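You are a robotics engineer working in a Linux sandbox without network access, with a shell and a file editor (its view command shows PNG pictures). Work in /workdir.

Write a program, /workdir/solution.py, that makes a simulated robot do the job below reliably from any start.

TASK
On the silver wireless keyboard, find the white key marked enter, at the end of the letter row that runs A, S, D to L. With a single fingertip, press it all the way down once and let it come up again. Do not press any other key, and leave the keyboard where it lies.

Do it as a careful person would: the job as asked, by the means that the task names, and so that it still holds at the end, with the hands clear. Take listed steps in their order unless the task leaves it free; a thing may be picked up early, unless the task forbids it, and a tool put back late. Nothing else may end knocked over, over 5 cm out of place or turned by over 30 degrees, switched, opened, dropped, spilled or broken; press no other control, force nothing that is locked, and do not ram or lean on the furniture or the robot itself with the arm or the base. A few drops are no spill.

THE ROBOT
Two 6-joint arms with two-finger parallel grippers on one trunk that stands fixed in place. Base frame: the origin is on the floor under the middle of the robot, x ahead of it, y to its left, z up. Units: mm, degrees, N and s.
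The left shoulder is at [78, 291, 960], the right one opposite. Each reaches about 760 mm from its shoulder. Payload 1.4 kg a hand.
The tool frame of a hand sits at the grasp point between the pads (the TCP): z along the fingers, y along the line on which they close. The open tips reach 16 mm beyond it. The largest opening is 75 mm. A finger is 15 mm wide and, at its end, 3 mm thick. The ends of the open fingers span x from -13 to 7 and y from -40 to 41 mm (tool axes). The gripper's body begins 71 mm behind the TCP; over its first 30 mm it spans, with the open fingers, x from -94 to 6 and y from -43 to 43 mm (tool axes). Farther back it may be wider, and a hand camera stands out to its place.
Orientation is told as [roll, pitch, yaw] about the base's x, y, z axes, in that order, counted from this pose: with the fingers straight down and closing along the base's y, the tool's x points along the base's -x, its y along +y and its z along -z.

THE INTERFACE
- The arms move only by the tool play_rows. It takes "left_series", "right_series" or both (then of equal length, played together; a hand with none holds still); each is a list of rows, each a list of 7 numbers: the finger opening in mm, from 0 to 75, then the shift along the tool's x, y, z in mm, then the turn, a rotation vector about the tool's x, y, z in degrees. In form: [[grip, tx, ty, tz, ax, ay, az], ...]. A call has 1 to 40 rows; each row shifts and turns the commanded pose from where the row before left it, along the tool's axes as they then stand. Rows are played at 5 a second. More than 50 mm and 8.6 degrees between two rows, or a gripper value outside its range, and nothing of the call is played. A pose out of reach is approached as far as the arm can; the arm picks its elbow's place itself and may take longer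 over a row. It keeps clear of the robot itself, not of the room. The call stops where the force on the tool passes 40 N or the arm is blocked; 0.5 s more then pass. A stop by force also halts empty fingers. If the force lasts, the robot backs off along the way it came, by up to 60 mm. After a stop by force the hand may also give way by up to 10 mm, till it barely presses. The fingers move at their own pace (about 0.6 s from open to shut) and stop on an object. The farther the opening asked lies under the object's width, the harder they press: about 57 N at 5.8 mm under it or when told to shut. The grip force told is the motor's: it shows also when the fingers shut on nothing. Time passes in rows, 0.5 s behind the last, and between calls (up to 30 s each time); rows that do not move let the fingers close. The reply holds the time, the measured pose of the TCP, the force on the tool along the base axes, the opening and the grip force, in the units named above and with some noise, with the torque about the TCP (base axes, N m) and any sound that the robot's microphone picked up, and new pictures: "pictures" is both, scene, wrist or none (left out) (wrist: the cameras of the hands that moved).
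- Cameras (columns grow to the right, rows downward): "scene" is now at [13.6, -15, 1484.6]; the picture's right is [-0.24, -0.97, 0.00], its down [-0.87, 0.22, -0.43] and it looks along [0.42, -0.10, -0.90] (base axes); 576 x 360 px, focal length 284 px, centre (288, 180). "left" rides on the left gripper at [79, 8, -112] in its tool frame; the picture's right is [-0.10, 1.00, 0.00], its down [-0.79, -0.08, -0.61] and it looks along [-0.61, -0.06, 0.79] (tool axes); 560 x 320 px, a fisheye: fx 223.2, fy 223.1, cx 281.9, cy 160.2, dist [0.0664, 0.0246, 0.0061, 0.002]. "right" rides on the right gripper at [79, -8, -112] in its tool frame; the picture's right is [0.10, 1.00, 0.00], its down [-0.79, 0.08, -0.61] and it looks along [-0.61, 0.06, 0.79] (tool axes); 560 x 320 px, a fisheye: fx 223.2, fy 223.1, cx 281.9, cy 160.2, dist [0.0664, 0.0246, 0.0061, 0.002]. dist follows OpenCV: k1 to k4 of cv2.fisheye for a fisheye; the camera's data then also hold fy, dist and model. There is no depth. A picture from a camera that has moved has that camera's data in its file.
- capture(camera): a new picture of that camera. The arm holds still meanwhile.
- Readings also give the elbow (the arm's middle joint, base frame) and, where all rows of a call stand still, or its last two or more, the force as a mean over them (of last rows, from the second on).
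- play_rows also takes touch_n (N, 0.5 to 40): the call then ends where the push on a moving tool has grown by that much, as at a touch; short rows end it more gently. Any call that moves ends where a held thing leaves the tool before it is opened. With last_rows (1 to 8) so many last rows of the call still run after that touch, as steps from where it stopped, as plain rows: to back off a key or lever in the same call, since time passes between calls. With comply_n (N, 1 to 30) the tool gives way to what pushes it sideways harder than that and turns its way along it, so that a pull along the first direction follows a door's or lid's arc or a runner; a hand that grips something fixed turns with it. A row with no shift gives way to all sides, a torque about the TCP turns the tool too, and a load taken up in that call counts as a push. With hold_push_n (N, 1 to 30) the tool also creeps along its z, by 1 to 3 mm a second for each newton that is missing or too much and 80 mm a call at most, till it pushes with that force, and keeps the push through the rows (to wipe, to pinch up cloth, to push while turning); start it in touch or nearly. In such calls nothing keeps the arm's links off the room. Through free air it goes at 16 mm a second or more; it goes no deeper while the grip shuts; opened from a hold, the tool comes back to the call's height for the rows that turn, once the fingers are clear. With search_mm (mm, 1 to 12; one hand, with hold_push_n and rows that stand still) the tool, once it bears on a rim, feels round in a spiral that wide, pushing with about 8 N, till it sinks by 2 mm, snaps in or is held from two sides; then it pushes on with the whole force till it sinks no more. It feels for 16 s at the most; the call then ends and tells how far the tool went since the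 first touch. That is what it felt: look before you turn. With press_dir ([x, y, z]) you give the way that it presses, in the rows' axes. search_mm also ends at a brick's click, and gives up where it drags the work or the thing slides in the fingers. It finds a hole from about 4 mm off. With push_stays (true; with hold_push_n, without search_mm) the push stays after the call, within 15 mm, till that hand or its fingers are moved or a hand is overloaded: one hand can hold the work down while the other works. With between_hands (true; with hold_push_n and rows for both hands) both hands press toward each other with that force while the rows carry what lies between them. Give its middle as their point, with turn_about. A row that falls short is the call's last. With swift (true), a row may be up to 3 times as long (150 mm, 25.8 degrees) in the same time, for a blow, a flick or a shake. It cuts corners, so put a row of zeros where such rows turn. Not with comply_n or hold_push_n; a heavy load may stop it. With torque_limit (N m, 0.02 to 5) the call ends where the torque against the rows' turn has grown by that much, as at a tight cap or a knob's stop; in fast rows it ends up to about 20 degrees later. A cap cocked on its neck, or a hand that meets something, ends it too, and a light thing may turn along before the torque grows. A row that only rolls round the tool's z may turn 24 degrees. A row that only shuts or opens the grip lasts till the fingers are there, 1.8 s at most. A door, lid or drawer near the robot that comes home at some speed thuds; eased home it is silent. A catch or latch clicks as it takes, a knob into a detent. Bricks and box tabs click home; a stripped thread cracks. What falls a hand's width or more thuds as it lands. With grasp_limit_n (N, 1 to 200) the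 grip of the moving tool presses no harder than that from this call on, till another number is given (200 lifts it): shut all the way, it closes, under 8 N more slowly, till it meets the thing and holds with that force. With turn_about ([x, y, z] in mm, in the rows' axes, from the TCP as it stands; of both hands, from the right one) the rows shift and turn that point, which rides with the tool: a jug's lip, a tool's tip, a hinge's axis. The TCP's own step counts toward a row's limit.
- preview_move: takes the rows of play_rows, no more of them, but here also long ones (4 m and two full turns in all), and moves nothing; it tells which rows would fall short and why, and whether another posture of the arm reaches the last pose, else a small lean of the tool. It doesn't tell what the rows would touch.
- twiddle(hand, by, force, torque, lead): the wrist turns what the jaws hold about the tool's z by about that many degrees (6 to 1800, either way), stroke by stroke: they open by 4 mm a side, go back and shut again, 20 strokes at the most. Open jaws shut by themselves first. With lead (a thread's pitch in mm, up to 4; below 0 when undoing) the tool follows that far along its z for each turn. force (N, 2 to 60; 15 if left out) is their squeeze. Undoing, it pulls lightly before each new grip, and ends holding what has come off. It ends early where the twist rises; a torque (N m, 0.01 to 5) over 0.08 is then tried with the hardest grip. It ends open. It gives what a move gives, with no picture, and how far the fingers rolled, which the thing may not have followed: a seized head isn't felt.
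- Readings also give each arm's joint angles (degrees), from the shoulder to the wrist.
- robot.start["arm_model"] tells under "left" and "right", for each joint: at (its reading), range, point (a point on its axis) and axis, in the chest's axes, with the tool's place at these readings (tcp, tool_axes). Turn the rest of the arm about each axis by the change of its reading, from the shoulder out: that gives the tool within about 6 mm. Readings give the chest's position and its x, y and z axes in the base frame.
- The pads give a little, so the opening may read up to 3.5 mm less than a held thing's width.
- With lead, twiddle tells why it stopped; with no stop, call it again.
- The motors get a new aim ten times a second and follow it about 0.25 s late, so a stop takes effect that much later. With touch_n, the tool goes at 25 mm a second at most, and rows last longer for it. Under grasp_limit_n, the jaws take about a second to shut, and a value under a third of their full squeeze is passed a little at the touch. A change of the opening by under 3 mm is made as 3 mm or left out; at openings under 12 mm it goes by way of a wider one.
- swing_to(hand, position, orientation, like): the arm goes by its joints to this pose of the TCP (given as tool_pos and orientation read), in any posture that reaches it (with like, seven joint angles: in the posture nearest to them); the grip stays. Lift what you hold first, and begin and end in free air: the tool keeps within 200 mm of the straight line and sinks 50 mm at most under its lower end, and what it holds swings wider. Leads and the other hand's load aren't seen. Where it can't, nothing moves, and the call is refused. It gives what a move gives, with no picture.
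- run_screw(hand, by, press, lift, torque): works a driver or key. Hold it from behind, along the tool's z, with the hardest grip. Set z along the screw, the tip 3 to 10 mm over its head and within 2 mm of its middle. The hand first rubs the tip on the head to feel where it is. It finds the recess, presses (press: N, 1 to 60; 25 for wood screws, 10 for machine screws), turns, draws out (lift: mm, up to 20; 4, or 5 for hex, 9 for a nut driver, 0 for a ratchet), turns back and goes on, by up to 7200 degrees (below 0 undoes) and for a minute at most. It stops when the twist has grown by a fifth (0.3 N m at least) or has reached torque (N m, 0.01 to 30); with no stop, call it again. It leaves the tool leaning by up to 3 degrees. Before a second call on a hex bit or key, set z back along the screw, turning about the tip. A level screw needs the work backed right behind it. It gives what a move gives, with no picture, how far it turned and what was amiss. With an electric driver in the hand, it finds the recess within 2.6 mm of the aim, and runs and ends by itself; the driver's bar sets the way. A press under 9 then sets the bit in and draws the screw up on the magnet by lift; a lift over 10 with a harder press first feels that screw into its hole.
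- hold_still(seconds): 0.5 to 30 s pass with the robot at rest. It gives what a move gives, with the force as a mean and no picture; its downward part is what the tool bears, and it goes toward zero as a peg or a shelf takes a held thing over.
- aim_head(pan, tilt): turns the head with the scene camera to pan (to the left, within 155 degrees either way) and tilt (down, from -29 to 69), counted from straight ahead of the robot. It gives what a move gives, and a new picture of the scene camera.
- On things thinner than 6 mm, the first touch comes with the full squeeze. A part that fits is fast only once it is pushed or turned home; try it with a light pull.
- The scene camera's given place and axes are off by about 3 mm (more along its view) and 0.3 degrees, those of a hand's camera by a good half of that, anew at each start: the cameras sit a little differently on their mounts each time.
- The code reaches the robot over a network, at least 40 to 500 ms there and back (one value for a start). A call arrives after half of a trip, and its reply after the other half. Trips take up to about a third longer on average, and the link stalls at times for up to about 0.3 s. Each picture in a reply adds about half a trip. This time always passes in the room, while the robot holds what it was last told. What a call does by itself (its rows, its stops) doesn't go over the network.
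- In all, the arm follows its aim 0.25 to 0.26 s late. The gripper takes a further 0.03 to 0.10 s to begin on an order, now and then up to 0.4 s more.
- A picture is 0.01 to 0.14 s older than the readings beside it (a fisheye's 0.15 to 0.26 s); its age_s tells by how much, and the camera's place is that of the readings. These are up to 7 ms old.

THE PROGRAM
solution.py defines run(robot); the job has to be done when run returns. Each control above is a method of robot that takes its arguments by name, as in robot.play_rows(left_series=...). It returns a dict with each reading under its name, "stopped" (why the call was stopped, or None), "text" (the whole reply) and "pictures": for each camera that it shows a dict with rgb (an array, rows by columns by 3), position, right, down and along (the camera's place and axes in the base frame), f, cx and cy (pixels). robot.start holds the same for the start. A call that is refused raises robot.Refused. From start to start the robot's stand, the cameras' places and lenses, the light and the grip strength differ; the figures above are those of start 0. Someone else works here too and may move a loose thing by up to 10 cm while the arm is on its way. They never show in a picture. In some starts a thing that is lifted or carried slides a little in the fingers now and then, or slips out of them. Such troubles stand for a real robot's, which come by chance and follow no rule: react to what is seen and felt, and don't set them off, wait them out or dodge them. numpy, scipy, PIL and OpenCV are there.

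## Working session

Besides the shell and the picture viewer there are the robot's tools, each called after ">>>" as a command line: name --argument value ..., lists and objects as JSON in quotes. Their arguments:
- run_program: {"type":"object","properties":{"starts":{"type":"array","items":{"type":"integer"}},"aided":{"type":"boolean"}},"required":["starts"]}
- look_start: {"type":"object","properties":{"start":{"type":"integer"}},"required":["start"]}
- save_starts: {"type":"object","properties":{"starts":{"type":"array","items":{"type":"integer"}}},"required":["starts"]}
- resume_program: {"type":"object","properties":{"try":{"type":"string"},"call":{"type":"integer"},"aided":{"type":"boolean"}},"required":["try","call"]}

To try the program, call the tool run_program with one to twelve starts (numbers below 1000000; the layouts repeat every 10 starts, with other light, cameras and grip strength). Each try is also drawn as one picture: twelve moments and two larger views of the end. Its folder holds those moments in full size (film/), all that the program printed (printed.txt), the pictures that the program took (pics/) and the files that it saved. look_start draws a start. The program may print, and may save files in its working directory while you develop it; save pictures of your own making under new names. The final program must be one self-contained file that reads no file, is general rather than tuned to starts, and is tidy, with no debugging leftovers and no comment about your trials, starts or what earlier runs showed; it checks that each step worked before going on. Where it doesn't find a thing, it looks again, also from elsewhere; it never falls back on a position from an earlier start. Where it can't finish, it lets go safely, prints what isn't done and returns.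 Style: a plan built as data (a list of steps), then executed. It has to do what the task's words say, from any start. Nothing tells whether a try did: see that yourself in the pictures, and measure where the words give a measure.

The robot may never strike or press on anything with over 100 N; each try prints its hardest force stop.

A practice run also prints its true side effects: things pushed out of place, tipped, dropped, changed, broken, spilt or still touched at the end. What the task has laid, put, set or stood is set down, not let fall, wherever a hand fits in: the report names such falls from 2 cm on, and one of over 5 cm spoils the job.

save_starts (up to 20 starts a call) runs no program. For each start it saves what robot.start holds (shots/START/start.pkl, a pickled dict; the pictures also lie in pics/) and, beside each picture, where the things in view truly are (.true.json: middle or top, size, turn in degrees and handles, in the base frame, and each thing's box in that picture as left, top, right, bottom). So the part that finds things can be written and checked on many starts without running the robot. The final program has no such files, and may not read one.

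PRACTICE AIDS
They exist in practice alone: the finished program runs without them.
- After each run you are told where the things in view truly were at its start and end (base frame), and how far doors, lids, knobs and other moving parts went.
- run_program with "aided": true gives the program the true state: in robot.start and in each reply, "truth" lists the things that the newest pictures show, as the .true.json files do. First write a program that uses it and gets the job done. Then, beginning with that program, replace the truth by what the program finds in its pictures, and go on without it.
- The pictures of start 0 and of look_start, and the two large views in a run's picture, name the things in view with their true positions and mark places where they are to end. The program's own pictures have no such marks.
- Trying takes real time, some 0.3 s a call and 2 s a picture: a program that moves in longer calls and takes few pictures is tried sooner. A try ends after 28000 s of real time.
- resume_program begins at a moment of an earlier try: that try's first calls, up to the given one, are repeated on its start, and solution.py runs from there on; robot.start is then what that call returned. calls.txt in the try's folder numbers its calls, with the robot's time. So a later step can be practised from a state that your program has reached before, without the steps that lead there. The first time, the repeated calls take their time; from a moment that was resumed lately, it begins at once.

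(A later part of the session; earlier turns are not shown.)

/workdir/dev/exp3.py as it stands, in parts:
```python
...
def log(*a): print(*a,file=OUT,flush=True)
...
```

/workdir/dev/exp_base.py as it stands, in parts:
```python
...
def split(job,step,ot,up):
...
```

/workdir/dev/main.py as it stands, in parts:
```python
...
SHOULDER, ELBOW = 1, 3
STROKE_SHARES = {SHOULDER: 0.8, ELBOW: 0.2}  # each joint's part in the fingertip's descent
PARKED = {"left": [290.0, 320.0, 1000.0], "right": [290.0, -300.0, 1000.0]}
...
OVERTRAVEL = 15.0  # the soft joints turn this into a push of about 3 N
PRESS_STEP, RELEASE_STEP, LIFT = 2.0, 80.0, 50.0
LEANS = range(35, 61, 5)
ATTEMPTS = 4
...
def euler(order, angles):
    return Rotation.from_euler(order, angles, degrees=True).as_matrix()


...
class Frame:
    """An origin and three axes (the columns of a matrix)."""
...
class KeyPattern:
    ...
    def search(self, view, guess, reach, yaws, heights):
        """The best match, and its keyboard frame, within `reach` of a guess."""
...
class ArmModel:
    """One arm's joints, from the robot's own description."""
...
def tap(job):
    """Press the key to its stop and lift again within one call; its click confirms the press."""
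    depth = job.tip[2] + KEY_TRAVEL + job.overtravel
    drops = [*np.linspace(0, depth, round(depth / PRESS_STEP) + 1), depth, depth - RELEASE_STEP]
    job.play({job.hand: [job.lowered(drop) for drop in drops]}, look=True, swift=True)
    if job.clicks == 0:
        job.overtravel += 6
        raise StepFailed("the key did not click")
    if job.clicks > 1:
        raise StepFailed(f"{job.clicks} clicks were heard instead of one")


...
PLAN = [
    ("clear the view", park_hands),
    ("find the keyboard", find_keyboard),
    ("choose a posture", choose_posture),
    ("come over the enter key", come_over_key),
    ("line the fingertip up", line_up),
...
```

>>> run_program --starts '[160,161,162,168,127]' --aided true

```text
start 160: the program ran to its end; ended at 5534 s after 3217 calls; force stops 0; side effects: none; picture: runs/021_start160/film.png
truly, at the start (base frame, mm): enter key middle [577.0, -15.0, 749.0], slid to -0.0 (shut 0.0, open 2.0); alt key middle [539.0, 193.0, 746.0], slid to -0.0 (shut 0.0, open 2.0); control key middle [539.0, 222.0, 746.0], slid to -0.0 (shut 0.0, open 2.0); space key middle [539.0, 100.0, 746.0], slid to -0.0 (shut 0.0, open 2.0); letter z key middle [558.0, 183.0, 748.0], slid to -0.0 (shut 0.0, open 2.0); letter x key middle [558.0, 163.0, 748.0], slid to -0.0 (shut 0.0, open 2.0); letter c key middle [558.0, 144.0, 748.0], slid to -0.0 (shut 0.0, open 2.0); shift key middle [558.0, 214.0, 748.0], slid to -0.0 (shut 0.0, open 2.0); letter v key middle [558.0, 124.0, 748.0], slid to -0.0 (shut 0.0, open 2.0); letter b key middle [558.0, 105.0, 748.0], slid to -0.0 (shut 0.0, open 2.0); forward arrow key middle [539.0, -27.0, 746.0], slid to -0.0 (shut 0.0, open 2.0); letter s key middle [577.0, 173.0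, 749.0], slid to -0.0 (shut 0.0, open 2.0); letter a key middle [577.0, 193.0, 749.0], slid to -0.0 (shut 0.0, open 2.0); letter d key middle [577.0, 154.0, 749.0], slid to -0.0 (shut 0.0, open 2.0); letter n key middle [558.0, 85.0, 748.0], slid to -0.0 (shut 0.0, open 2.0); letter f key middle [577.0, 134.0, 749.0], slid to -0.0 (shut 0.0, open 2.0)
truly, at the end (base frame, mm): enter key middle [594.0, -7.0, 749.0], slid to -0.0 (shut 0.0, open 2.0); control key middle [543.0, 227.0, 746.0], slid to -0.0 (shut 0.0, open 2.0); alt key middle [545.0, 198.0, 746.0], slid to -0.0 (shut 0.0, open 2.0); shift key middle [562.0, 221.0, 748.0], slid to -0.0 (shut 0.0, open 2.0); letter z key middle [564.0, 189.0, 748.0], slid to -0.0 (shut 0.0, open 2.0); caps key middle [581.0, 227.0, 749.0], slid to -0.0 (shut 0.0, open 2.0); letter x key middle [565.0, 170.0, 748.0], slid to -0.0 (shut 0.0, open 2.0); letter a key middle [582.0, 200.0, 749.0], slid to -0.0 (shut 0.0, open 2.0); tab key middle [599.0, 230.0, 750.0], slid to -0.0 (shut 0.0, open 2.0); letter s key middle [583.0, 180.0, 749.0], slid to -0.0 (shut 0.0, open 2.0); letter c key middle [566.0, 150.0, 748.0], slid to -0.0 (shut 0.0, open 2.0); letter q key middle [600.0, 206.0, 750.0], slid to -0.0 (shut 0.0, open 2.0); letter d key middle [584.0, 161.0, 749.0], slid to -0.0 (shut 0.0, open 2.0); number one key middle [617.0, 236.0, 752.0], slid to -0.0 (shut 0.0, open 2.0); letter v key middle [568.0, 131.0, 748.0], slid to -0.0 (shut 0.0, open 2.0); letter w key middle [602.0, 186.0, 750.0], slid to -0.0 (shut 0.0, open 2.0)
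truly, parts that move: enter key slides from 0 (shut) to 2 (open) mm: -0 at the start, -0 to 1.6 on the way, -0 at the end; alt key slides from 0 (shut) to 2 (open) mm: -0 at the start, -0 to -0 on the way, -0 at the end; control key slides from 0 (shut) to 2 (open) mm: -0 at the start, -0 to -0 on the way, -0 at the end; space key slides from 0 (shut) to 2 (open) mm: -0 at the start, -0 to -0 on the way, -0 at the end; letter z key slides from 0 (shut) to 2 (open) mm: -0 at the start, -0 to -0 on the way, -0 at the end; letter x key slides from 0 (shut) to 2 (open) mm: -0 at the start, -0 to -0 on the way, -0 at the end; letter c key slides from 0 (shut) to 2 (open) mm: -0 at the start, -0 to -0 on the way, -0 at the end; shift key slides from 0 (shut) to 2 (open) mm: -0 at the start, -0 to -0 on the way, -0 at the end

start 161: the program ran to its end; ended at 4923 s after 2677 calls; force stops 0; side effects: none; picture: runs/021_start161/film.png
truly, at the start (base frame, mm): enter key middle [527.0, -65.0, 749.0], slid to -0.0 (shut 0.0, open 2.0); space key middle [489.0, 50.0, 746.0], slid to -0.0 (shut 0.0, open 2.0); alt key middle [489.0, 143.0, 746.0], slid to -0.0 (shut 0.0, open 2.0); control key middle [489.0, 172.0, 746.0], slid to -0.0 (shut 0.0, open 2.0); letter c key middle [508.0, 94.0, 748.0], slid to -0.0 (shut 0.0, open 2.0); letter v key middle [508.0, 74.0, 748.0], slid to -0.0 (shut 0.0, open 2.0); letter x key middle [508.0, 113.0, 748.0], slid to -0.0 (shut 0.0, open 2.0); letter b key middle [508.0, 55.0, 748.0], slid to -0.0 (shut 0.0, open 2.0); letter z key middle [508.0, 133.0, 748.0], slid to -0.0 (shut 0.0, open 2.0); forward arrow key middle [489.0, -77.0, 746.0], slid to -0.0 (shut 0.0, open 2.0); letter n key middle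 [508.0, 35.0, 748.0], slid to -0.0 (shut 0.0, open 2.0); letter m key middle [508.0, 16.0, 748.0], slid to -0.0 (shut 0.0, open 2.0); shift key middle [508.0, 164.0, 748.0], slid to -0.0 (shut 0.0, open 2.0); down arrow key middle [489.0, -57.0, 746.0], slid to -0.0 (shut 0.0, open 2.0); back arrow key middle [489.0, -38.0, 746.0], slid to -0.0 (shut 0.0, open 2.0); comma key middle [508.0, -4.0, 748.0], slid to -0.0 (shut 0.0, open 2.0)
truly, at the end (base frame, mm): enter key middle [538.0, -59.0, 749.0], slid to -0.0 (shut 0.0, open 2.0); control key middle [492.0, 176.0, 746.0], slid to -0.0 (shut 0.0, open 2.0); shift key middle [511.0, 169.0, 748.0], slid to -0.0 (shut 0.0, open 2.0); alt key middle [493.0, 147.0, 746.0], slid to -0.0 (shut 0.0, open 2.0); caps key middle [529.0, 175.0, 749.0], slid to -0.0 (shut 0.0, open 2.0); letter z key middle [512.0, 138.0, 748.0], slid to -0.0 (shut 0.0, open 2.0); tab key middle [548.0, 178.0, 750.0], slid to -0.0 (shut 0.0, open 2.0); letter a key middle [530.0, 148.0, 749.0], slid to -0.0 (shut 0.0, open 2.0); letter x key middle [513.0, 118.0, 748.0], slid to -0.0 (shut 0.0, open 2.0); number one key middle [566.0, 184.0, 752.0], slid to -0.0 (shut 0.0, open 2.0); letter s key middle [531.0, 129.0, 749.0], slid to -0.0 (shut 0.0, open 2.0); letter c key middle [514.0, 99.0, 748.0], slid to -0.0 (shut 0.0, open 2.0); letter w key middle [549.0, 134.0, 750.0], slid to -0.0 (shut 0.0, open 2.0); letter d key middle [532.0, 109.0, 749.0], slid to -0.0 (shut 0.0, open 2.0); up arrow key middle [520.0, -65.0, 748.0], slid to -0.0 (shut 0.0, open 2.0); number three key middle [568.0, 145.0, 752.0], slid to -0.0 (shut 0.0, open 2.0)
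truly, parts that move: enter key slides from 0 (shut) to 2 (open) mm: -0 at the start, -0 to 1.6 on the way, -0 at the end; space key slides from 0 (shut) to 2 (open) mm: -0 at the start, -0 to -0 on the way, -0 at the end; alt key slides from 0 (shut) to 2 (open) mm: -0 at the start, -0 to -0 on the way, -0 at the end; control key slides from 0 (shut) to 2 (open) mm: -0 at the start, -0 to -0 on the way, -0 at the end; letter c key slides from 0 (shut) to 2 (open) mm: -0 at the start, -0 to -0 on the way, -0 at the end; letter v key slides from 0 (shut) to 2 (open) mm: -0 at the start, -0 to -0 on the way, -0 at the end; letter x key slides from 0 (shut) to 2 (open) mm: -0 at the start, -0 to -0 on the way, -0 at the end; letter b key slides from 0 (shut) to 2 (open) mm: -0 at the start, -0 to -0 on the way, -0 at the end

start 162: the program ran to its end; ended at 5704 s after 3182 calls; force stops 0; side effects: none; picture: runs/021_start162/film.png
truly, at the start (base frame, mm): enter key middle [527.0, -15.0, 749.0], slid to -0.0 (shut 0.0, open 2.0); space key middle [489.0, 100.0, 746.0], slid to -0.0 (shut 0.0, open 2.0); letter b key middle [508.0, 105.0, 748.0], slid to -0.0 (shut 0.0, open 2.0); alt key middle [489.0, 193.0, 746.0], slid to -0.0 (shut 0.0, open 2.0); letter v key middle [508.0, 124.0, 748.0], slid to -0.0 (shut 0.0, open 2.0); letter n key middle [508.0, 85.0, 748.0], slid to -0.0 (shut 0.0, open 2.0); letter c key middle [508.0, 144.0, 748.0], slid to -0.0 (shut 0.0, open 2.0); letter m key middle [508.0, 66.0, 748.0], slid to -0.0 (shut 0.0, open 2.0); letter x key middle [508.0, 163.0, 748.0], slid to -0.0 (shut 0.0, open 2.0); back arrow key middle [489.0, 12.0, 746.0], slid to -0.0 (shut 0.0, open 2.0); comma key middle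 [508.0, 46.0, 748.0], slid to -0.0 (shut 0.0, open 2.0); letter z key middle [508.0, 183.0, 748.0], slid to -0.0 (shut 0.0, open 2.0); control key middle [489.0, 222.0, 746.0], slid to -0.0 (shut 0.0, open 2.0); letter g key middle [527.0, 115.0, 749.0], slid to -0.0 (shut 0.0, open 2.0); letter h key middle [527.0, 95.0, 749.0], slid to -0.0 (shut 0.0, open 2.0); full stop key middle [508.0, 27.0, 748.0], slid to -0.0 (shut 0.0, open 2.0)
truly, at the end (base frame, mm): enter key middle [542.0, -8.0, 749.0], slid to -0.0 (shut 0.0, open 2.0); control key middle [493.0, 227.0, 746.0], slid to -0.0 (shut 0.0, open 2.0); alt key middle [494.0, 197.0, 746.0], slid to -0.0 (shut 0.0, open 2.0); shift key middle [512.0, 220.0, 748.0], slid to -0.0 (shut 0.0, open 2.0); caps key middle [530.0, 226.0, 749.0], slid to -0.0 (shut 0.0, open 2.0); letter z key middle [513.0, 189.0, 748.0], slid to -0.0 (shut 0.0, open 2.0); letter a key middle [531.0, 199.0, 749.0], slid to -0.0 (shut 0.0, open 2.0); letter x key middle [514.0, 169.0, 748.0], slid to -0.0 (shut 0.0, open 2.0); tab key middle [548.0, 229.0, 750.0], slid to -0.0 (shut 0.0, open 2.0); letter s key middle [532.0, 180.0, 749.0], slid to -0.0 (shut 0.0, open 2.0); letter q key middle [550.0, 205.0, 750.0], slid to -0.0 (shut 0.0, open 2.0); letter c key middle [515.0, 150.0, 748.0], slid to -0.0 (shut 0.0, open 2.0); number one key middle [567.0, 235.0, 752.0], slid to -0.0 (shut 0.0, open 2.0); letter d key middle [533.0, 160.0, 749.0], slid to -0.0 (shut 0.0, open 2.0); letter w key middle [551.0, 186.0, 750.0], slid to -0.0 (shut 0.0, open 2.0); number two key middle [568.0, 216.0, 752.0], slid to -0.0 (shut 0.0, open 2.0)
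truly, parts that move: enter key slides from 0 (shut) to 2 (open) mm: -0 at the start, -0 to 1.6 on the way, -0 at the end; space key slides from 0 (shut) to 2 (open) mm: -0 at the start, -0 to -0 on the way, -0 at the end; letter b key slides from 0 (shut) to 2 (open) mm: -0 at the start, -0 to -0 on the way, -0 at the end; alt key slides from 0 (shut) to 2 (open) mm: -0 at the start, -0 to -0 on the way, -0 at the end; letter v key slides from 0 (shut) to 2 (open) mm: -0 at the start, -0 to -0 on the way, -0 at the end; letter n key slides from 0 (shut) to 2 (open) mm: -0 at the start, -0 to -0 on the way, -0 at the end; letter c key slides from 0 (shut) to 2 (open) mm: -0 at the start, -0 to -0 on the way, -0 at the end; letter m key slides from 0 (shut) to 2 (open) mm: -0 at the start, -0 to -0 on the way, -0 at the end

start 168: the program ran to its end; ended at 5730 s after 3022 calls; force stops 0; side effects: none; picture: runs/021_start168/film.png
truly, at the start (base frame, mm): enter key middle [577.0, -15.0, 749.0], slid to -0.0 (shut 0.0, open 2.0); space key middle [539.0, 100.0, 746.0], slid to -0.0 (shut 0.0, open 2.0); alt key middle [539.0, 193.0, 746.0], slid to -0.0 (shut 0.0, open 2.0); control key middle [539.0, 222.0, 746.0], slid to -0.0 (shut 0.0, open 2.0); letter c key middle [558.0, 144.0, 748.0], slid to -0.0 (shut 0.0, open 2.0); letter v key middle [558.0, 124.0, 748.0], slid to -0.0 (shut 0.0, open 2.0); letter x key middle [558.0, 163.0, 748.0], slid to -0.0 (shut 0.0, open 2.0); letter b key middle [558.0, 105.0, 748.0], slid to -0.0 (shut 0.0, open 2.0); letter z key middle [558.0, 183.0, 748.0], slid to -0.0 (shut 0.0, open 2.0); letter n key middle [558.0, 85.0, 748.0], slid to -0.0 (shut 0.0, open 2.0); letter m key middle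 [558.0, 66.0, 748.0], slid to -0.0 (shut 0.0, open 2.0); shift key middle [558.0, 214.0, 748.0], slid to -0.0 (shut 0.0, open 2.0); back arrow key middle [539.0, 12.0, 746.0], slid to -0.0 (shut 0.0, open 2.0); comma key middle [558.0, 46.0, 748.0], slid to -0.0 (shut 0.0, open 2.0); letter f key middle [577.0, 134.0, 749.0], slid to -0.0 (shut 0.0, open 2.0); letter d key middle [577.0, 154.0, 749.0], slid to -0.0 (shut 0.0, open 2.0)
truly, at the end (base frame, mm): enter key middle [614.0, 2.0, 749.0], slid to -0.0 (shut 0.0, open 2.0); control key middle [547.0, 232.0, 746.0], slid to -0.0 (shut 0.0, open 2.0); alt key middle [551.0, 203.0, 746.0], slid to -0.0 (shut 0.0, open 2.0); shift key middle [566.0, 227.0, 748.0], slid to -0.0 (shut 0.0, open 2.0); caps key middle [584.0, 234.0, 749.0], slid to -0.0 (shut 0.0, open 2.0); letter z key middle [570.0, 196.0, 748.0], slid to -0.0 (shut 0.0, open 2.0); letter a key middle [588.0, 208.0, 749.0], slid to -0.0 (shut 0.0, open 2.0); letter x key middle [573.0, 176.0, 748.0], slid to -0.0 (shut 0.0, open 2.0); tab key middle [602.0, 239.0, 750.0], slid to -0.0 (shut 0.0, open 2.0); letter s key middle [590.0, 188.0, 749.0], slid to -0.0 (shut 0.0, open 2.0); letter c key middle [575.0, 157.0, 748.0], slid to -0.0 (shut 0.0, open 2.0); letter q key middle [605.0, 215.0, 750.0], slid to -0.0 (shut 0.0, open 2.0); number one key middle [620.0, 246.0, 752.0], slid to -0.0 (shut 0.0, open 2.0); letter d key middle [593.0, 169.0, 749.0], slid to -0.0 (shut 0.0, open 2.0); letter w key middle [608.0, 196.0, 750.0], slid to -0.0 (shut 0.0, open 2.0); letter v key middle [578.0, 138.0, 748.0], slid to -0.0 (shut 0.0, open 2.0)
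truly, parts that move: enter key slides from 0 (shut) to 2 (open) mm: -0 at the start, -0 to 1.6 on the way, -0 at the end; space key slides from 0 (shut) to 2 (open) mm: -0 at the start, -0 to -0 on the way, -0 at the end; alt key slides from 0 (shut) to 2 (open) mm: -0 at the start, -0 to -0 on the way, -0 at the end; control key slides from 0 (shut) to 2 (open) mm: -0 at the start, -0 to -0 on the way, -0 at the end; letter c key slides from 0 (shut) to 2 (open) mm: -0 at the start, -0 to -0 on the way, -0 at the end; letter v key slides from 0 (shut) to 2 (open) mm: -0 at the start, -0 to -0 on the way, -0 at the end; letter x key slides from 0 (shut) to 2 (open) mm: -0 at the start, -0 to -0 on the way, -0 at the end; letter b key slides from 0 (shut) to 2 (open) mm: -0 at the start, -0 to -0 on the way, -0 at the end

start 127: the program ran to its end; ended at 4736 s after 2394 calls; force stops 2, the hardest at 40 N; side effects: none; picture: runs/021_start127/film.png
truly, at the start (base frame, mm): enter key middle [627.0, -15.0, 749.0], slid to -0.0 (shut 0.0, open 2.0); space key middle [589.0, 100.0, 746.0], slid to -0.0 (shut 0.0, open 2.0); alt key middle [589.0, 193.0, 746.0], slid to -0.0 (shut 0.0, open 2.0); letter v key middle [608.0, 124.0, 748.0], slid to -0.0 (shut 0.0, open 2.0); control key middle [589.0, 222.0, 746.0], slid to -0.0 (shut 0.0, open 2.0); letter c key middle [608.0, 144.0, 748.0], slid to -0.0 (shut 0.0, open 2.0); letter b key middle [608.0, 105.0, 748.0], slid to -0.0 (shut 0.0, open 2.0); letter x key middle [608.0, 163.0, 748.0], slid to -0.0 (shut 0.0, open 2.0); letter n key middle [608.0, 85.0, 748.0], slid to -0.0 (shut 0.0, open 2.0); letter z key middle [608.0, 183.0, 748.0], slid to -0.0 (shut 0.0, open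 2.0); letter m key middle [608.0, 66.0, 748.0], slid to -0.0 (shut 0.0, open 2.0); shift key middle [608.0, 214.0, 748.0], slid to -0.0 (shut 0.0, open 2.0); comma key middle [608.0, 46.0, 748.0], slid to -0.0 (shut 0.0, open 2.0); letter f key middle [627.0, 134.0, 749.0], slid to -0.0 (shut 0.0, open 2.0); letter g key middle [627.0, 114.0, 749.0], slid to -0.0 (shut 0.0, open 2.0); letter d key middle [627.0, 153.0, 749.0], slid to -0.0 (shut 0.0, open 2.0)
truly, at the end (base frame, mm): enter key middle [681.0, 8.0, 749.0], slid to -0.0 (shut 0.0, open 2.0); control key middle [602.0, 234.0, 746.0], slid to -0.0 (shut 0.0, open 2.0); alt key middle [607.0, 206.0, 746.0], slid to -0.0 (shut 0.0, open 2.0); shift key middle [621.0, 231.0, 748.0], slid to -0.0 (shut 0.0, open 2.0); caps key middle [639.0, 239.0, 749.0], slid to -0.0 (shut 0.0, open 2.0); letter z key middle [627.0, 199.0, 748.0], slid to -0.0 (shut 0.0, open 2.0); letter x key middle [631.0, 180.0, 748.0], slid to -0.0 (shut 0.0, open 2.0); letter a key middle [644.0, 212.0, 749.0], slid to -0.0 (shut 0.0, open 2.0)
truly, parts that move: enter key slides from 0 (shut) to 2 (open) mm: -0 at the start, -0 to 1.6 on the way, -0 at the end; space key slides from 0 (shut) to 2 (open) mm: -0 at the start, -0 to -0 on the way, -0 at the end; alt key slides from 0 (shut) to 2 (open) mm: -0 at the start, -0 to -0 on the way, -0 at the end; letter v key slides from 0 (shut) to 2 (open) mm: -0 at the start, -0 to -0 on the way, -0 at the end; control key slides from 0 (shut) to 2 (open) mm: -0 at the start, -0 to -0 on the way, -0 at the end; letter c key slides from 0 (shut) to 2 (open) mm: -0 at the start, -0 to -0 on the way, -0 at the end; letter b key slides from 0 (shut) to 2 (open) mm: -0 at the start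, -0 to -0 on the way, -0 at the end; letter x key slides from 0 (shut) to 2 (open) mm: -0 at the start, -0 to -0 on the way, -0 at the end
```

```bash
cd /workdir; cat > dev/showW.py <<'E'
import re,sys,ast,collections,numpy as np
R=[]
for f in sys.argv[1:]:
    lean=None
    for l in open(f):
        if l.startswith('LEAN'): lean=int(l.split()[1]); q=list(map(float,re.search(r'\[(.*)\]',l)[1].split()))
        m=re.match(r'TAP (\(.*?\)) (\S+) (\S+) (\(.*?\)) (\d+) (\d) (\{.*\}) \[(.*?)\] \[(.*?)\]',l)
        if not m: continue
        kv=ast.literal_eval(m[7]); mix=ast.literal_eval(m[1])
        R.append(dict(start=f.split('/')[1][-3:],lean=lean,bend=int(q[3]//15*15),el=mix[1],wr=mix[2],step=float(m[2]),ot=m[3],c1=int(m[5]),c2=int(m[6]),e=kv.get('enter',0),o=bool(set(kv)-{'enter'})))
def table(R,keys):
    g=collections.defaultdict(list)
    for r in R: g[tuple(r[k] for k in keys)].append(r)
    print(*keys,':',' | '.join(f"{' '.join(map(str,k))}: n{len(v)} d{100*np.mean([r['c1']>1 for r in v]):.1f} z{sum(r['c1']==0 for r in v)} u{sum(r['c2']>0 for r in v)} p{sum(r['e']<1.5 for r in v)}" for k,v in sorted(g.items())))
table(R,['start']); table(R,['bend'])
R=[r for r in R if r['bend']>=60]
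for k in ('lean','el','wr','step'): table(R,[k])
for s in sorted({r['step'] for r in R}): table([r for r in R if r['step']==s],['step','el'])
print(sum(r['o'] for r in R))
E
python3 dev/showW.py runs/021*/exp.txt; grep -h FAILED runs/021*/exp.txt | cut -c1-90| sort | uniq -c
```

```text
start : 127: n466 d19.1 z0 u9 p14 | 160: n480 d8.5 z0 u1 p1 | 161: n480 d8.5 z0 u0 p0 | 162: n480 d9.0 z0 u0 p0 | 168: n480 d9.2 z2 u0 p15
bend : 15: n52 d50.0 z2 u1 p20 | 30: n74 d32.4 z0 u0 p5 | 45: n360 d13.6 z0 u8 p1 | 60: n760 d10.7 z0 u0 p1 | 75: n640 d6.7 z0 u1 p3 | 90: n420 d6.9 z0 u0 p0 | 105: n80 d7.5 z0 u0 p0
lean : 22: n240 d14.2 z0 u0 p0 | 30: n360 d8.6 z0 u0 p0 | 36: n500 d4.6 z0 u0 p1 | 40: n80 d11.2 z0 u0 p0 | 42: n560 d6.6 z0 u1 p3 | 44: n160 d15.6 z0 u0 p0
el : 0.1: n510 d8.8 z0 u1 p1 | 0.2: n525 d8.6 z0 u0 p0 | 0.3: n445 d7.2 z0 u0 p1 | 0.4: n420 d8.8 z0 u0 p2
wr : -0.06: n410 d6.3 z0 u1 p0 | 0.0: n450 d4.7 z0 u0 p1 | 0.06: n510 d6.3 z0 u0 p0 | 0.12: n530 d15.1 z0 u0 p3
step : 0.9: n380 d7.4 z0 u0 p1 | 1.4: n380 d4.5 z0 u1 p1 | 2.0: n380 d6.8 z0 u0 p2 | 3.0: n380 d10.8 z0 u0 p0 | 4.2: n380 d12.4 z0 u0 p0
step el : 0.9 0.1: n102 d7.8 z0 u0 p0 | 0.9 0.2: n105 d4.8 z0 u0 p0 | 0.9 0.3: n89 d7.9 z0 u0 p1 | 0.9 0.4: n84 d9.5 z0 u0 p0
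step el : 1.4 0.1: n102 d3.9 z0 u1 p1 | 1.4 0.2: n105 d3.8 z0 u0 p0 | 1.4 0.3: n89 d4.5 z0 u0 p0 | 1.4 0.4: n84 d6.0 z0 u0 p0
step el : 2.0 0.1: n102 d5.9 z0 u0 p0 | 2.0 0.2: n105 d6.7 z0 u0 p0 | 2.0 0.3: n89 d6.7 z0 u0 p0 | 2.0 0.4: n84 d8.3 z0 u0 p2
step el : 3.0 0.1: n102 d10.8 z0 u0 p0 | 3.0 0.2: n105 d13.3 z0 u0 p0 | 3.0 0.3: n89 d10.1 z0 u0 p0 | 3.0 0.4: n84 d8.3 z0 u0 p0
step el : 4.2 0.1: n102 d15.7 z0 u0 p0 | 4.2 0.2: n105 d14.3 z0 u0 p0 | 4.2 0.3: n89 d6.7 z0 u0 p0 | 4.2 0.4: n84 d11.9 z0 u0 p0
0
      9 FAILED a key clicked before the tap
      1 FAILED block stopped stopped in row 17 (right hand): the force on the tool passed
      1 FAILED block stopped stopped in row 9 (right hand): the force on the tool passed 
      1 FAILED the fingertip would not settle over the key
```

```bash
cd /workdir; grep -c "clicked before" runs/021*/exp.txt; grep -B1 -h "clicked before" runs/021*/exp.txt | grep -v '^--' | cut -c1-110 | head -20; cat >> dev/showW.py <<'E'
from scipy.optimize import minimize
S=sorted({r['start'] for r in R})
def X(r):
    a=np.log(r['step']/1.5); b=(r['el']-.2)/.1; c=r['wr']/.06; d=(r['lean']-36)/6
    return [a,a*a,b,b*b,c,c*c,d,d*d,a*b,a*c,b*c,c*d]+[r['start']==s for s in S]
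x=np.array([X(r) for r in R],float); y=np.array([r['c1']>1 for r in R],float)
f=lambda w:(np.logaddexp(0,x@w)-y*(x@w)).sum()
w=minimize(f,np.zeros(x.shape[1])).x; p=1/(1+np.exp(-x@w)); se=np.sqrt(np.diag(np.linalg.inv((x.T*p*(1-p))@x)))
for n,a,b in zip('step step2 el el2 wr wr2 lean lean2 st*el st*wr el*wr wr*lean'.split()+S,w,se): print(n,'%.2f+-%.2f'%(a,b),end='; ')
print()
table([r for r in R if r['wr']<=0.06 and 30<=r['lean']<=42],['step'])
table([r for r in R if r['wr']<=0.06 and r['step']<=2],['lean'])
table([r for r in R if 30<=r['lean']<=42 and r['step']<=2],['wr'])
table([r for r in R if 30<=r['lean']<=42 and r['step']<=2 and r['wr']<=0.06],['el'])
E
python3 dev/showW.py runs/021*/exp.txt | tail -5
```

```text
runs/021_start127/exp.txt:1
runs/021_start160/exp.txt:0
runs/021_start161/exp.txt:0
runs/021_start162/exp.txt:1
runs/021_start168/exp.txt:7
TAP (0.86, 0.2, -0.06) 1.4 15 (sw) 3 0 {} [0.6 5.5 7.3] [ 0.2  5.2 -2.5]
FAILED a key clicked before the tap
TAP (0.6, 0.4, 0.0) 2.0 15 (sw) 1 0 {'enter': 1.6} [-3.5 10.8 14.5] [ 1.4  0.2 -2. ]
FAILED a key clicked before the tap
TAP (0.58, 0.3, 0.12) 2.0 15 (sw) 1 0 {'enter': 1.6} [-0.6  9.6 11.6] [ 4.4 -2.5 -3.6]
FAILED a key clicked before the tap
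TAP (0.54, 0.4, 0.06) 1.4 15 (sw) 1 0 {'enter': 1.6} [-1.3  8.7 10.6] [ 1.6 -0.8 -3.7]
FAILED a key clicked before the tap
LEAN 30 [24.9 70.4  0.  42.  36.4 94.2 97.7]
FAILED a key clicked before the tap
TAP (0.68, 0.2, 0.12) 0.9 15 (sw) 1 0 {'enter': 1.6} [-0.9 11.6 13.4] [ 1.6 -0.3 -4.1]
FAILED a key clicked before the tap
TAP (0.78, 0.1, 0.12) 2.0 15 (sw) 1 0 {'enter': 1.6} [-0.3  7.  11.6] [ 1.7 -2.8 -3.3]
FAILED a key clicked before the tap
TAP (0.58, 0.3, 0.12) 0.9 15 (sw) 1 0 {'enter': 1.6} [-2.9 10.6 14.7] [ 0.1  1.3 -2.6]
FAILED a key clicked before the tap
TAP (0.74, 0.2, 0.06) 1.4 15 (sw) 1 0 {'enter': 1.6} [-0.8  8.9 13.8] [ 2.2 -0.6 -3.6]
FAILED a key clicked before the tap
step 0.39+-0.31; step2 0.70+-0.36; el -0.40+-0.16; el2 0.02+-0.09; wr 0.39+-0.19; wr2 0.06+-0.11; lean 0.47+-0.16; lean2 0.09+-0.08; st*el -0.18+-0.15; st*wr -0.13+-0.15; el*wr 0.44+-0.09; wr*lean -0.46+-0.09; 127 -3.02+-0.35; 160 -3.89+-0.32; 161 -3.73+-0.31; 162 -3.66+-0.30; 168 -4.03+-0.34; 
step : 0.9: n216 d2.3 z0 u0 p0 | 1.4: n216 d0.9 z0 u1 p0 | 2.0: n216 d3.7 z0 u0 p1 | 3.0: n216 d7.4 z0 u0 p0 | 4.2: n216 d6.5 z0 u0 p0
lean : 22: n93 d4.3 z0 u0 p0 | 30: n153 d2.0 z0 u0 p0 | 36: n219 d0.9 z0 u0 p1 | 40: n36 d5.6 z0 u0 p0 | 42: n240 d3.3 z0 u1 p0 | 44: n81 d12.3 z0 u0 p0
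wr : -0.06: n186 d2.2 z0 u1 p0 | 0.0: n210 d2.4 z0 u0 p1 | 0.06: n252 d2.4 z0 u0 p0 | 0.12: n252 d11.5 z0 u0 p3
el : 0.1: n165 d1.8 z0 u1 p0 | 0.2: n189 d2.1 z0 u0 p0 | 0.3: n153 d0.7 z0 u0 p0 | 0.4: n141 d5.0 z0 u0 p1
```

```bash
cd /workdir; python3 - <<'E'
s=open('dev/main.py').read()
def rep(a,b):
    global s
    assert s.count(a)==1,(s.count(a),a)
    s=s.replace(a,b)
rep("{SHOULDER: 0.8, ELBOW: 0.2}","{SHOULDER: 0.75, ELBOW: 0.25}")
rep("PRESS_STEP, RELEASE_STEP, LIFT = 2.0, 80.0, 50.0\n","PRESS_STEP, PRESS_ROWS = 1.4, 36\nRELEASE_STEP, LIFT = 80.0, 50.0\n")
rep('''    drops = [*np.linspace(0, depth, round(depth / PRESS_STEP) + 1), depth, depth - RELEASE_STEP]
''','''    rows = min(round(depth / PRESS_STEP), PRESS_ROWS)
    drops = [*np.linspace(0, depth, rows + 1), depth, depth - RELEASE_STEP]
''')
open('dev/main.py','w').write(s)
E
cat > dev/e19.py <<'E'

np.set_printoptions(precision=1,suppress=True,linewidth=220)
OUT=open('exp.txt','w')
def print(*a,_p=print): _p(*a,file=OUT,flush=True)
class Proxy:
    def __init__(s,r): s.r=r; s.Refused=r.Refused
    def __getattr__(s,n): return getattr(s.r,n)
    def fresh(s): s.start={**s.r.start,**s.r.hold_still(seconds=0.5)}; return s
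_run=run
def once(step,fn):
    i=[n for n,_ in PLAN].index(step); old=PLAN[i]
    def f(job):
        PLAN[i]=old; old[1](job); fn(job)
    PLAN[i]=(step,f)
def shift(d,turn=0):
    def fn(job): job.board=Frame(job.board.origin+d,euler('z',turn)@job.board.axes)
    return fn
def run(robot):
    global LOOKS,LEANS
    P=Proxy(robot); L0=list(LOOKS)
    for d,t in (([-70,70,0],0),([0,-95,0],10),([40,20,0],-10),([-30,35,0],8),([0,95,0],0),([-95,0,0],0)):
        print('== moved',d,t); once('find the keyboard',shift(d,t)); _run(P.fresh())
    for i in range(1,5):
        print('== look',L0[i]); LOOKS=[('scene',(120,20)),L0[i]]; _run(P.fresh())
    print('== blind'); LOOKS=[('scene',(120,20)),('scene',(-100,50)),('scene',(0,0))]; _run(P.fresh())
    LOOKS=L0
    print('== left'); sv=ArmModel.solve
    ArmModel.solve=lambda s,g: sv(s,g) if s.model is robot.start['arm_model']['left'] else None
    for k in range(3): _run(P.fresh())
    ArmModel.solve=sv
    for lean in (45,50,50,55,55,60,60,60):
        print('== lean',lean); LEANS=[lean]; _run(P.fresh())
        print([ (t['name'],t['middle'] if 'middle' in t else t) for t in robot.capture(camera='scene').get('truth',[]) if t['name'].startswith(('enter','wireless'))])
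E
cat dev/main.py dev/e19.py > solution.py; python3 -c "import ast;ast.parse(open('solution.py').read())"
```

```text
(no output)
```

>>> run_program --starts '[170,171,177]' --aided true

```text
start 170: the program ran to its end; ended at 792 s after 364 calls; force stops 0; side effects: keyboard was pushed out of place; picture: runs/022_start170/film.png
truly, at the start (base frame, mm): enter key middle [577.0, -15.0, 749.0], slid to -0.0 (shut 0.0, open 2.0); space key middle [539.0, 100.0, 746.0], slid to -0.0 (shut 0.0, open 2.0); alt key middle [539.0, 193.0, 746.0], slid to -0.0 (shut 0.0, open 2.0); letter v key middle [558.0, 124.0, 748.0], slid to -0.0 (shut 0.0, open 2.0); letter c key middle [558.0, 144.0, 748.0], slid to -0.0 (shut 0.0, open 2.0); letter b key middle [558.0, 105.0, 748.0], slid to -0.0 (shut 0.0, open 2.0); control key middle [539.0, 222.0, 746.0], slid to -0.0 (shut 0.0, open 2.0); letter x key middle [558.0, 163.0, 748.0], slid to -0.0 (shut 0.0, open 2.0); letter n key middle [558.0, 85.0, 748.0], slid to -0.0 (shut 0.0, open 2.0); letter z key middle [558.0, 183.0, 748.0], slid to -0.0 (shut 0.0, open 2.0); letter m key middle [558.0, 66.0, 748.0], slid to -0.0 (shut 0.0, open 2.0); comma key middle [558.0, 46.0, 748.0], slid to -0.0 (shut 0.0, open 2.0); shift key middle [558.0, 214.0, 748.0], slid to -0.0 (shut 0.0, open 2.0); letter f key middle [577.0, 134.0, 749.0], slid to -0.0 (shut 0.0, open 2.0); letter g key middle [577.0, 115.0, 749.0], slid to -0.0 (shut 0.0, open 2.0); letter d key middle [577.0, 154.0, 749.0], slid to -0.0 (shut 0.0, open 2.0)
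truly, at the end (base frame, mm): enter key middle [500.0, -155.0, 749.0], slid to -0.0 (shut 0.0, open 2.0); forward arrow key middle [469.0, -179.0, 746.0], slid to -0.0 (shut 0.0, open 2.0); down arrow key middle [462.0, -161.0, 746.0], slid to -0.0 (shut 0.0, open 2.0); back arrow key middle [455.0, -143.0, 746.0], slid to -0.0 (shut 0.0, open 2.0); up arrow key middle [484.0, -166.0, 748.0], slid to -0.0 (shut 0.0, open 2.0); slash key middle [475.0, -141.0, 748.0], slid to -0.0 (shut 0.0, open 2.0); full stop key middle [468.0, -122.0, 748.0], slid to -0.0 (shut 0.0, open 2.0); comma key middle [461.0, -104.0, 748.0], slid to -0.0 (shut 0.0, open 2.0); semicolon key middle [489.0, -125.0, 749.0], slid to -0.0 (shut 0.0, open 2.0); letter m key middle [455.0, -86.0, 748.0], slid to -0.0 (shut 0.0, open 2.0); close bracket key middle [519.0, -156.0, 750.0], slid to -0.0 (shut 0.0, open 2.0); letter l key middle [482.0, -107.0, 749.0], slid to -0.0 (shut 0.0, open 2.0); space key middle [426.0, -60.0, 746.0], slid to -0.0 (shut 0.0, open 2.0); open bracket key middle [511.0, -133.0, 750.0], slid to -0.0 (shut 0.0, open 2.0); letter k key middle [476.0, -89.0, 749.0], slid to -0.0 (shut 0.0, open 2.0); letter n key middle [448.0, -67.0, 748.0], slid to -0.0 (shut 0.0, open 2.0)
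truly, parts that move: enter key slides from 0 (shut) to 2 (open) mm: -0 at the start, -0 to -0 on the way, -0 at the end; space key slides from 0 (shut) to 2 (open) mm: -0 at the start, -0 to -0 on the way, -0 at the end; alt key slides from 0 (shut) to 2 (open) mm: -0 at the start, -0 to -0 on the way, -0 at the end; letter v key slides from 0 (shut) to 2 (open) mm: -0 at the start, -0 to -0 on the way, -0 at the end; letter c key slides from 0 (shut) to 2 (open) mm: -0 at the start, -0 to -0 on the way, -0 at the end; letter b key slides from 0 (shut) to 2 (open) mm: -0 at the start, -0 to -0 on the way, -0 at the end; control key slides from 0 (shut) to 2 (open) mm: -0 at the start, -0 to -0 on the way, -0 at the end; letter x key slides from 0 (shut) to 2 (open) mm: -0 at the start, -0 to -0 on the way, -0 at the end

start 171: the program ran to its end; ended at 741 s after 341 calls; force stops 0; side effects: keyboard was pushed out of place; picture: runs/022_start171/film.png
truly, at the start (base frame, mm): enter key middle [527.0, -65.0, 749.0], slid to -0.0 (shut 0.0, open 2.0); space key middle [489.0, 50.0, 746.0], slid to -0.0 (shut 0.0, open 2.0); alt key middle [489.0, 143.0, 746.0], slid to -0.0 (shut 0.0, open 2.0); letter c key middle [508.0, 94.0, 748.0], slid to -0.0 (shut 0.0, open 2.0); letter v key middle [508.0, 74.0, 748.0], slid to -0.0 (shut 0.0, open 2.0); letter x key middle [508.0, 113.0, 748.0], slid to -0.0 (shut 0.0, open 2.0); control key middle [489.0, 172.0, 746.0], slid to -0.0 (shut 0.0, open 2.0); letter b key middle [508.0, 55.0, 748.0], slid to -0.0 (shut 0.0, open 2.0); letter z key middle [508.0, 133.0, 748.0], slid to -0.0 (shut 0.0, open 2.0); letter n key middle [508.0, 35.0, 748.0], slid to -0.0 (shut 0.0, open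 2.0); letter m key middle [508.0, 16.0, 748.0], slid to -0.0 (shut 0.0, open 2.0); shift key middle [508.0, 164.0, 748.0], slid to -0.0 (shut 0.0, open 2.0); letter f key middle [527.0, 84.0, 749.0], slid to -0.0 (shut 0.0, open 2.0); letter d key middle [527.0, 104.0, 749.0], slid to -0.0 (shut 0.0, open 2.0); letter g key middle [527.0, 65.0, 749.0], slid to -0.0 (shut 0.0, open 2.0); letter s key middle [527.0, 123.0, 749.0], slid to -0.0 (shut 0.0, open 2.0)
truly, at the end (base frame, mm): enter key middle [610.0, -54.0, 749.0], slid to -0.0 (shut 0.0, open 2.0); control key middle [535.0, 173.0, 746.0], slid to -0.0 (shut 0.0, open 2.0); shift key middle [554.0, 169.0, 748.0], slid to -0.0 (shut 0.0, open 2.0); alt key middle [540.0, 145.0, 746.0], slid to -0.0 (shut 0.0, open 2.0); caps key middle [572.0, 177.0, 749.0], slid to -0.0 (shut 0.0, open 2.0); tab key middle [590.0, 183.0, 750.0], slid to -0.0 (shut 0.0, open 2.0); letter s key middle [580.0, 131.0, 749.0], slid to -0.0 (shut 0.0, open 2.0); forward arrow key middle [576.0, -72.0, 746.0], slid to -0.0 (shut 0.0, open 2.0); down arrow key middle [572.0, -53.0, 746.0], slid to -0.0 (shut 0.0, open 2.0)
truly, parts that move: enter key slides from 0 (shut) to 2 (open) mm: -0 at the start, -0 to -0 on the way, -0 at the end; space key slides from 0 (shut) to 2 (open) mm: -0 at the start, -0 to -0 on the way, -0 at the end; alt key slides from 0 (shut) to 2 (open) mm: -0 at the start, -0 to -0 on the way, -0 at the end; letter c key slides from 0 (shut) to 2 (open) mm: -0 at the start, -0 to -0 on the way, -0 at the end; letter v key slides from 0 (shut) to 2 (open) mm: -0 at the start, -0 to -0 on the way, -0 at the end; letter x key slides from 0 (shut) to 2 (open) mm: -0 at the start, -0 to -0 on the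 way, -0 at the end; control key slides from 0 (shut) to 2 (open) mm: -0 at the start, -0 to -0 on the way, -0 at the end; letter b key slides from 0 (shut) to 2 (open) mm: -0 at the start, -0 to -0 on the way, -0 at the end

start 177: the program ran to its end; ended at 844 s after 365 calls; force stops 0; side effects: keyboard was pushed out of place; picture: runs/022_start177/film.png
truly, at the start (base frame, mm): enter key middle [627.0, -15.0, 749.0], slid to -0.0 (shut 0.0, open 2.0); alt key middle [589.0, 193.0, 746.0], slid to -0.0 (shut 0.0, open 2.0); control key middle [589.0, 222.0, 746.0], slid to -0.0 (shut 0.0, open 2.0); space key middle [589.0, 100.0, 746.0], slid to -0.0 (shut 0.0, open 2.0); letter z key middle [608.0, 183.0, 748.0], slid to -0.0 (shut 0.0, open 2.0); letter x key middle [608.0, 163.0, 748.0], slid to -0.0 (shut 0.0, open 2.0); shift key middle [608.0, 215.0, 748.0], slid to -0.0 (shut 0.0, open 2.0); letter c key middle [608.0, 144.0, 748.0], slid to -0.0 (shut 0.0, open 2.0); letter v key middle [608.0, 124.0, 748.0], slid to -0.0 (shut 0.0, open 2.0); letter b key middle [608.0, 105.0, 748.0], slid to -0.0 (shut 0.0, open 2.0); letter a key middle [627.0, 193.0, 749.0], slid to -0.0 (shut 0.0, open 2.0); letter s key middle [627.0, 173.0, 749.0], slid to -0.0 (shut 0.0, open 2.0); letter n key middle [608.0, 85.0, 748.0], slid to -0.0 (shut 0.0, open 2.0); caps key middle [627.0, 219.0, 749.0], slid to -0.0 (shut 0.0, open 2.0); letter d key middle [627.0, 154.0, 749.0], slid to -0.0 (shut 0.0, open 2.0); letter f key middle [627.0, 134.0, 749.0], slid to -0.0 (shut 0.0, open 2.0)
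truly, at the end (base frame, mm): enter key middle [540.0, -117.0, 749.0], slid to -0.0 (shut 0.0, open 2.0); control key middle [437.0, 99.0, 746.0], slid to -0.0 (shut 0.0, open 2.0); forward arrow key middle [507.0, -140.0, 746.0], slid to -0.0 (shut 0.0, open 2.0); shift key middle [457.0, 97.0, 748.0], slid to -0.0 (shut 0.0, open 2.0); down arrow key middle [502.0, -121.0, 746.0], slid to -0.0 (shut 0.0, open 2.0); caps key middle [473.0, 107.0, 749.0], slid to -0.0 (shut 0.0, open 2.0); tab key middle [490.0, 115.0, 750.0], slid to -0.0 (shut 0.0, open 2.0); back arrow key middle [496.0, -102.0, 746.0], slid to -0.0 (shut 0.0, open 2.0); number one key middle [507.0, 125.0, 752.0], slid to -0.0 (shut 0.0, open 2.0); up arrow key middle [523.0, -127.0, 748.0], slid to -0.0 (shut 0.0, open 2.0); alt key middle [445.0, 71.0, 746.0], slid to -0.0 (shut 0.0, open 2.0); slash key middle [516.0, -102.0, 748.0], slid to -0.0 (shut 0.0, open 2.0); letter a key middle [481.0, 81.0, 749.0], slid to -0.0 (shut 0.0, open 2.0); number two key middle [512.0, 106.0, 752.0], slid to -0.0 (shut 0.0, open 2.0); letter q key middle [497.0, 91.0, 750.0], slid to -0.0 (shut 0.0, open 2.0); letter z key middle [466.0, 67.0, 748.0], slid to -0.0 (shut 0.0, open 2.0)
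truly, parts that move: enter key slides from 0 (shut) to 2 (open) mm: -0 at the start, -0 to -0 on the way, -0 at the end; alt key slides from 0 (shut) to 2 (open) mm: -0 at the start, -0 to -0 on the way, -0 at the end; control key slides from 0 (shut) to 2 (open) mm: -0 at the start, -0 to -0 on the way, -0 at the end; space key slides from 0 (shut) to 2 (open) mm: -0 at the start, -0 to -0 on the way, -0 at the end; letter z key slides from 0 (shut) to 2 (open) mm: -0 at the start, -0 to -0 on the way, -0 at the end; letter x key slides from 0 (shut) to 2 (open) mm: -0 at the start, -0 to -0 on the way, -0 at the end; shift key slides from 0 (shut) to 2 (open) mm: -0 at the start, -0 to -0 on the way, -0 at the end; letter c key slides from 0 (shut) to 2 (open) mm: -0 at the start, -0 to -0 on the way, -0 at the end
```

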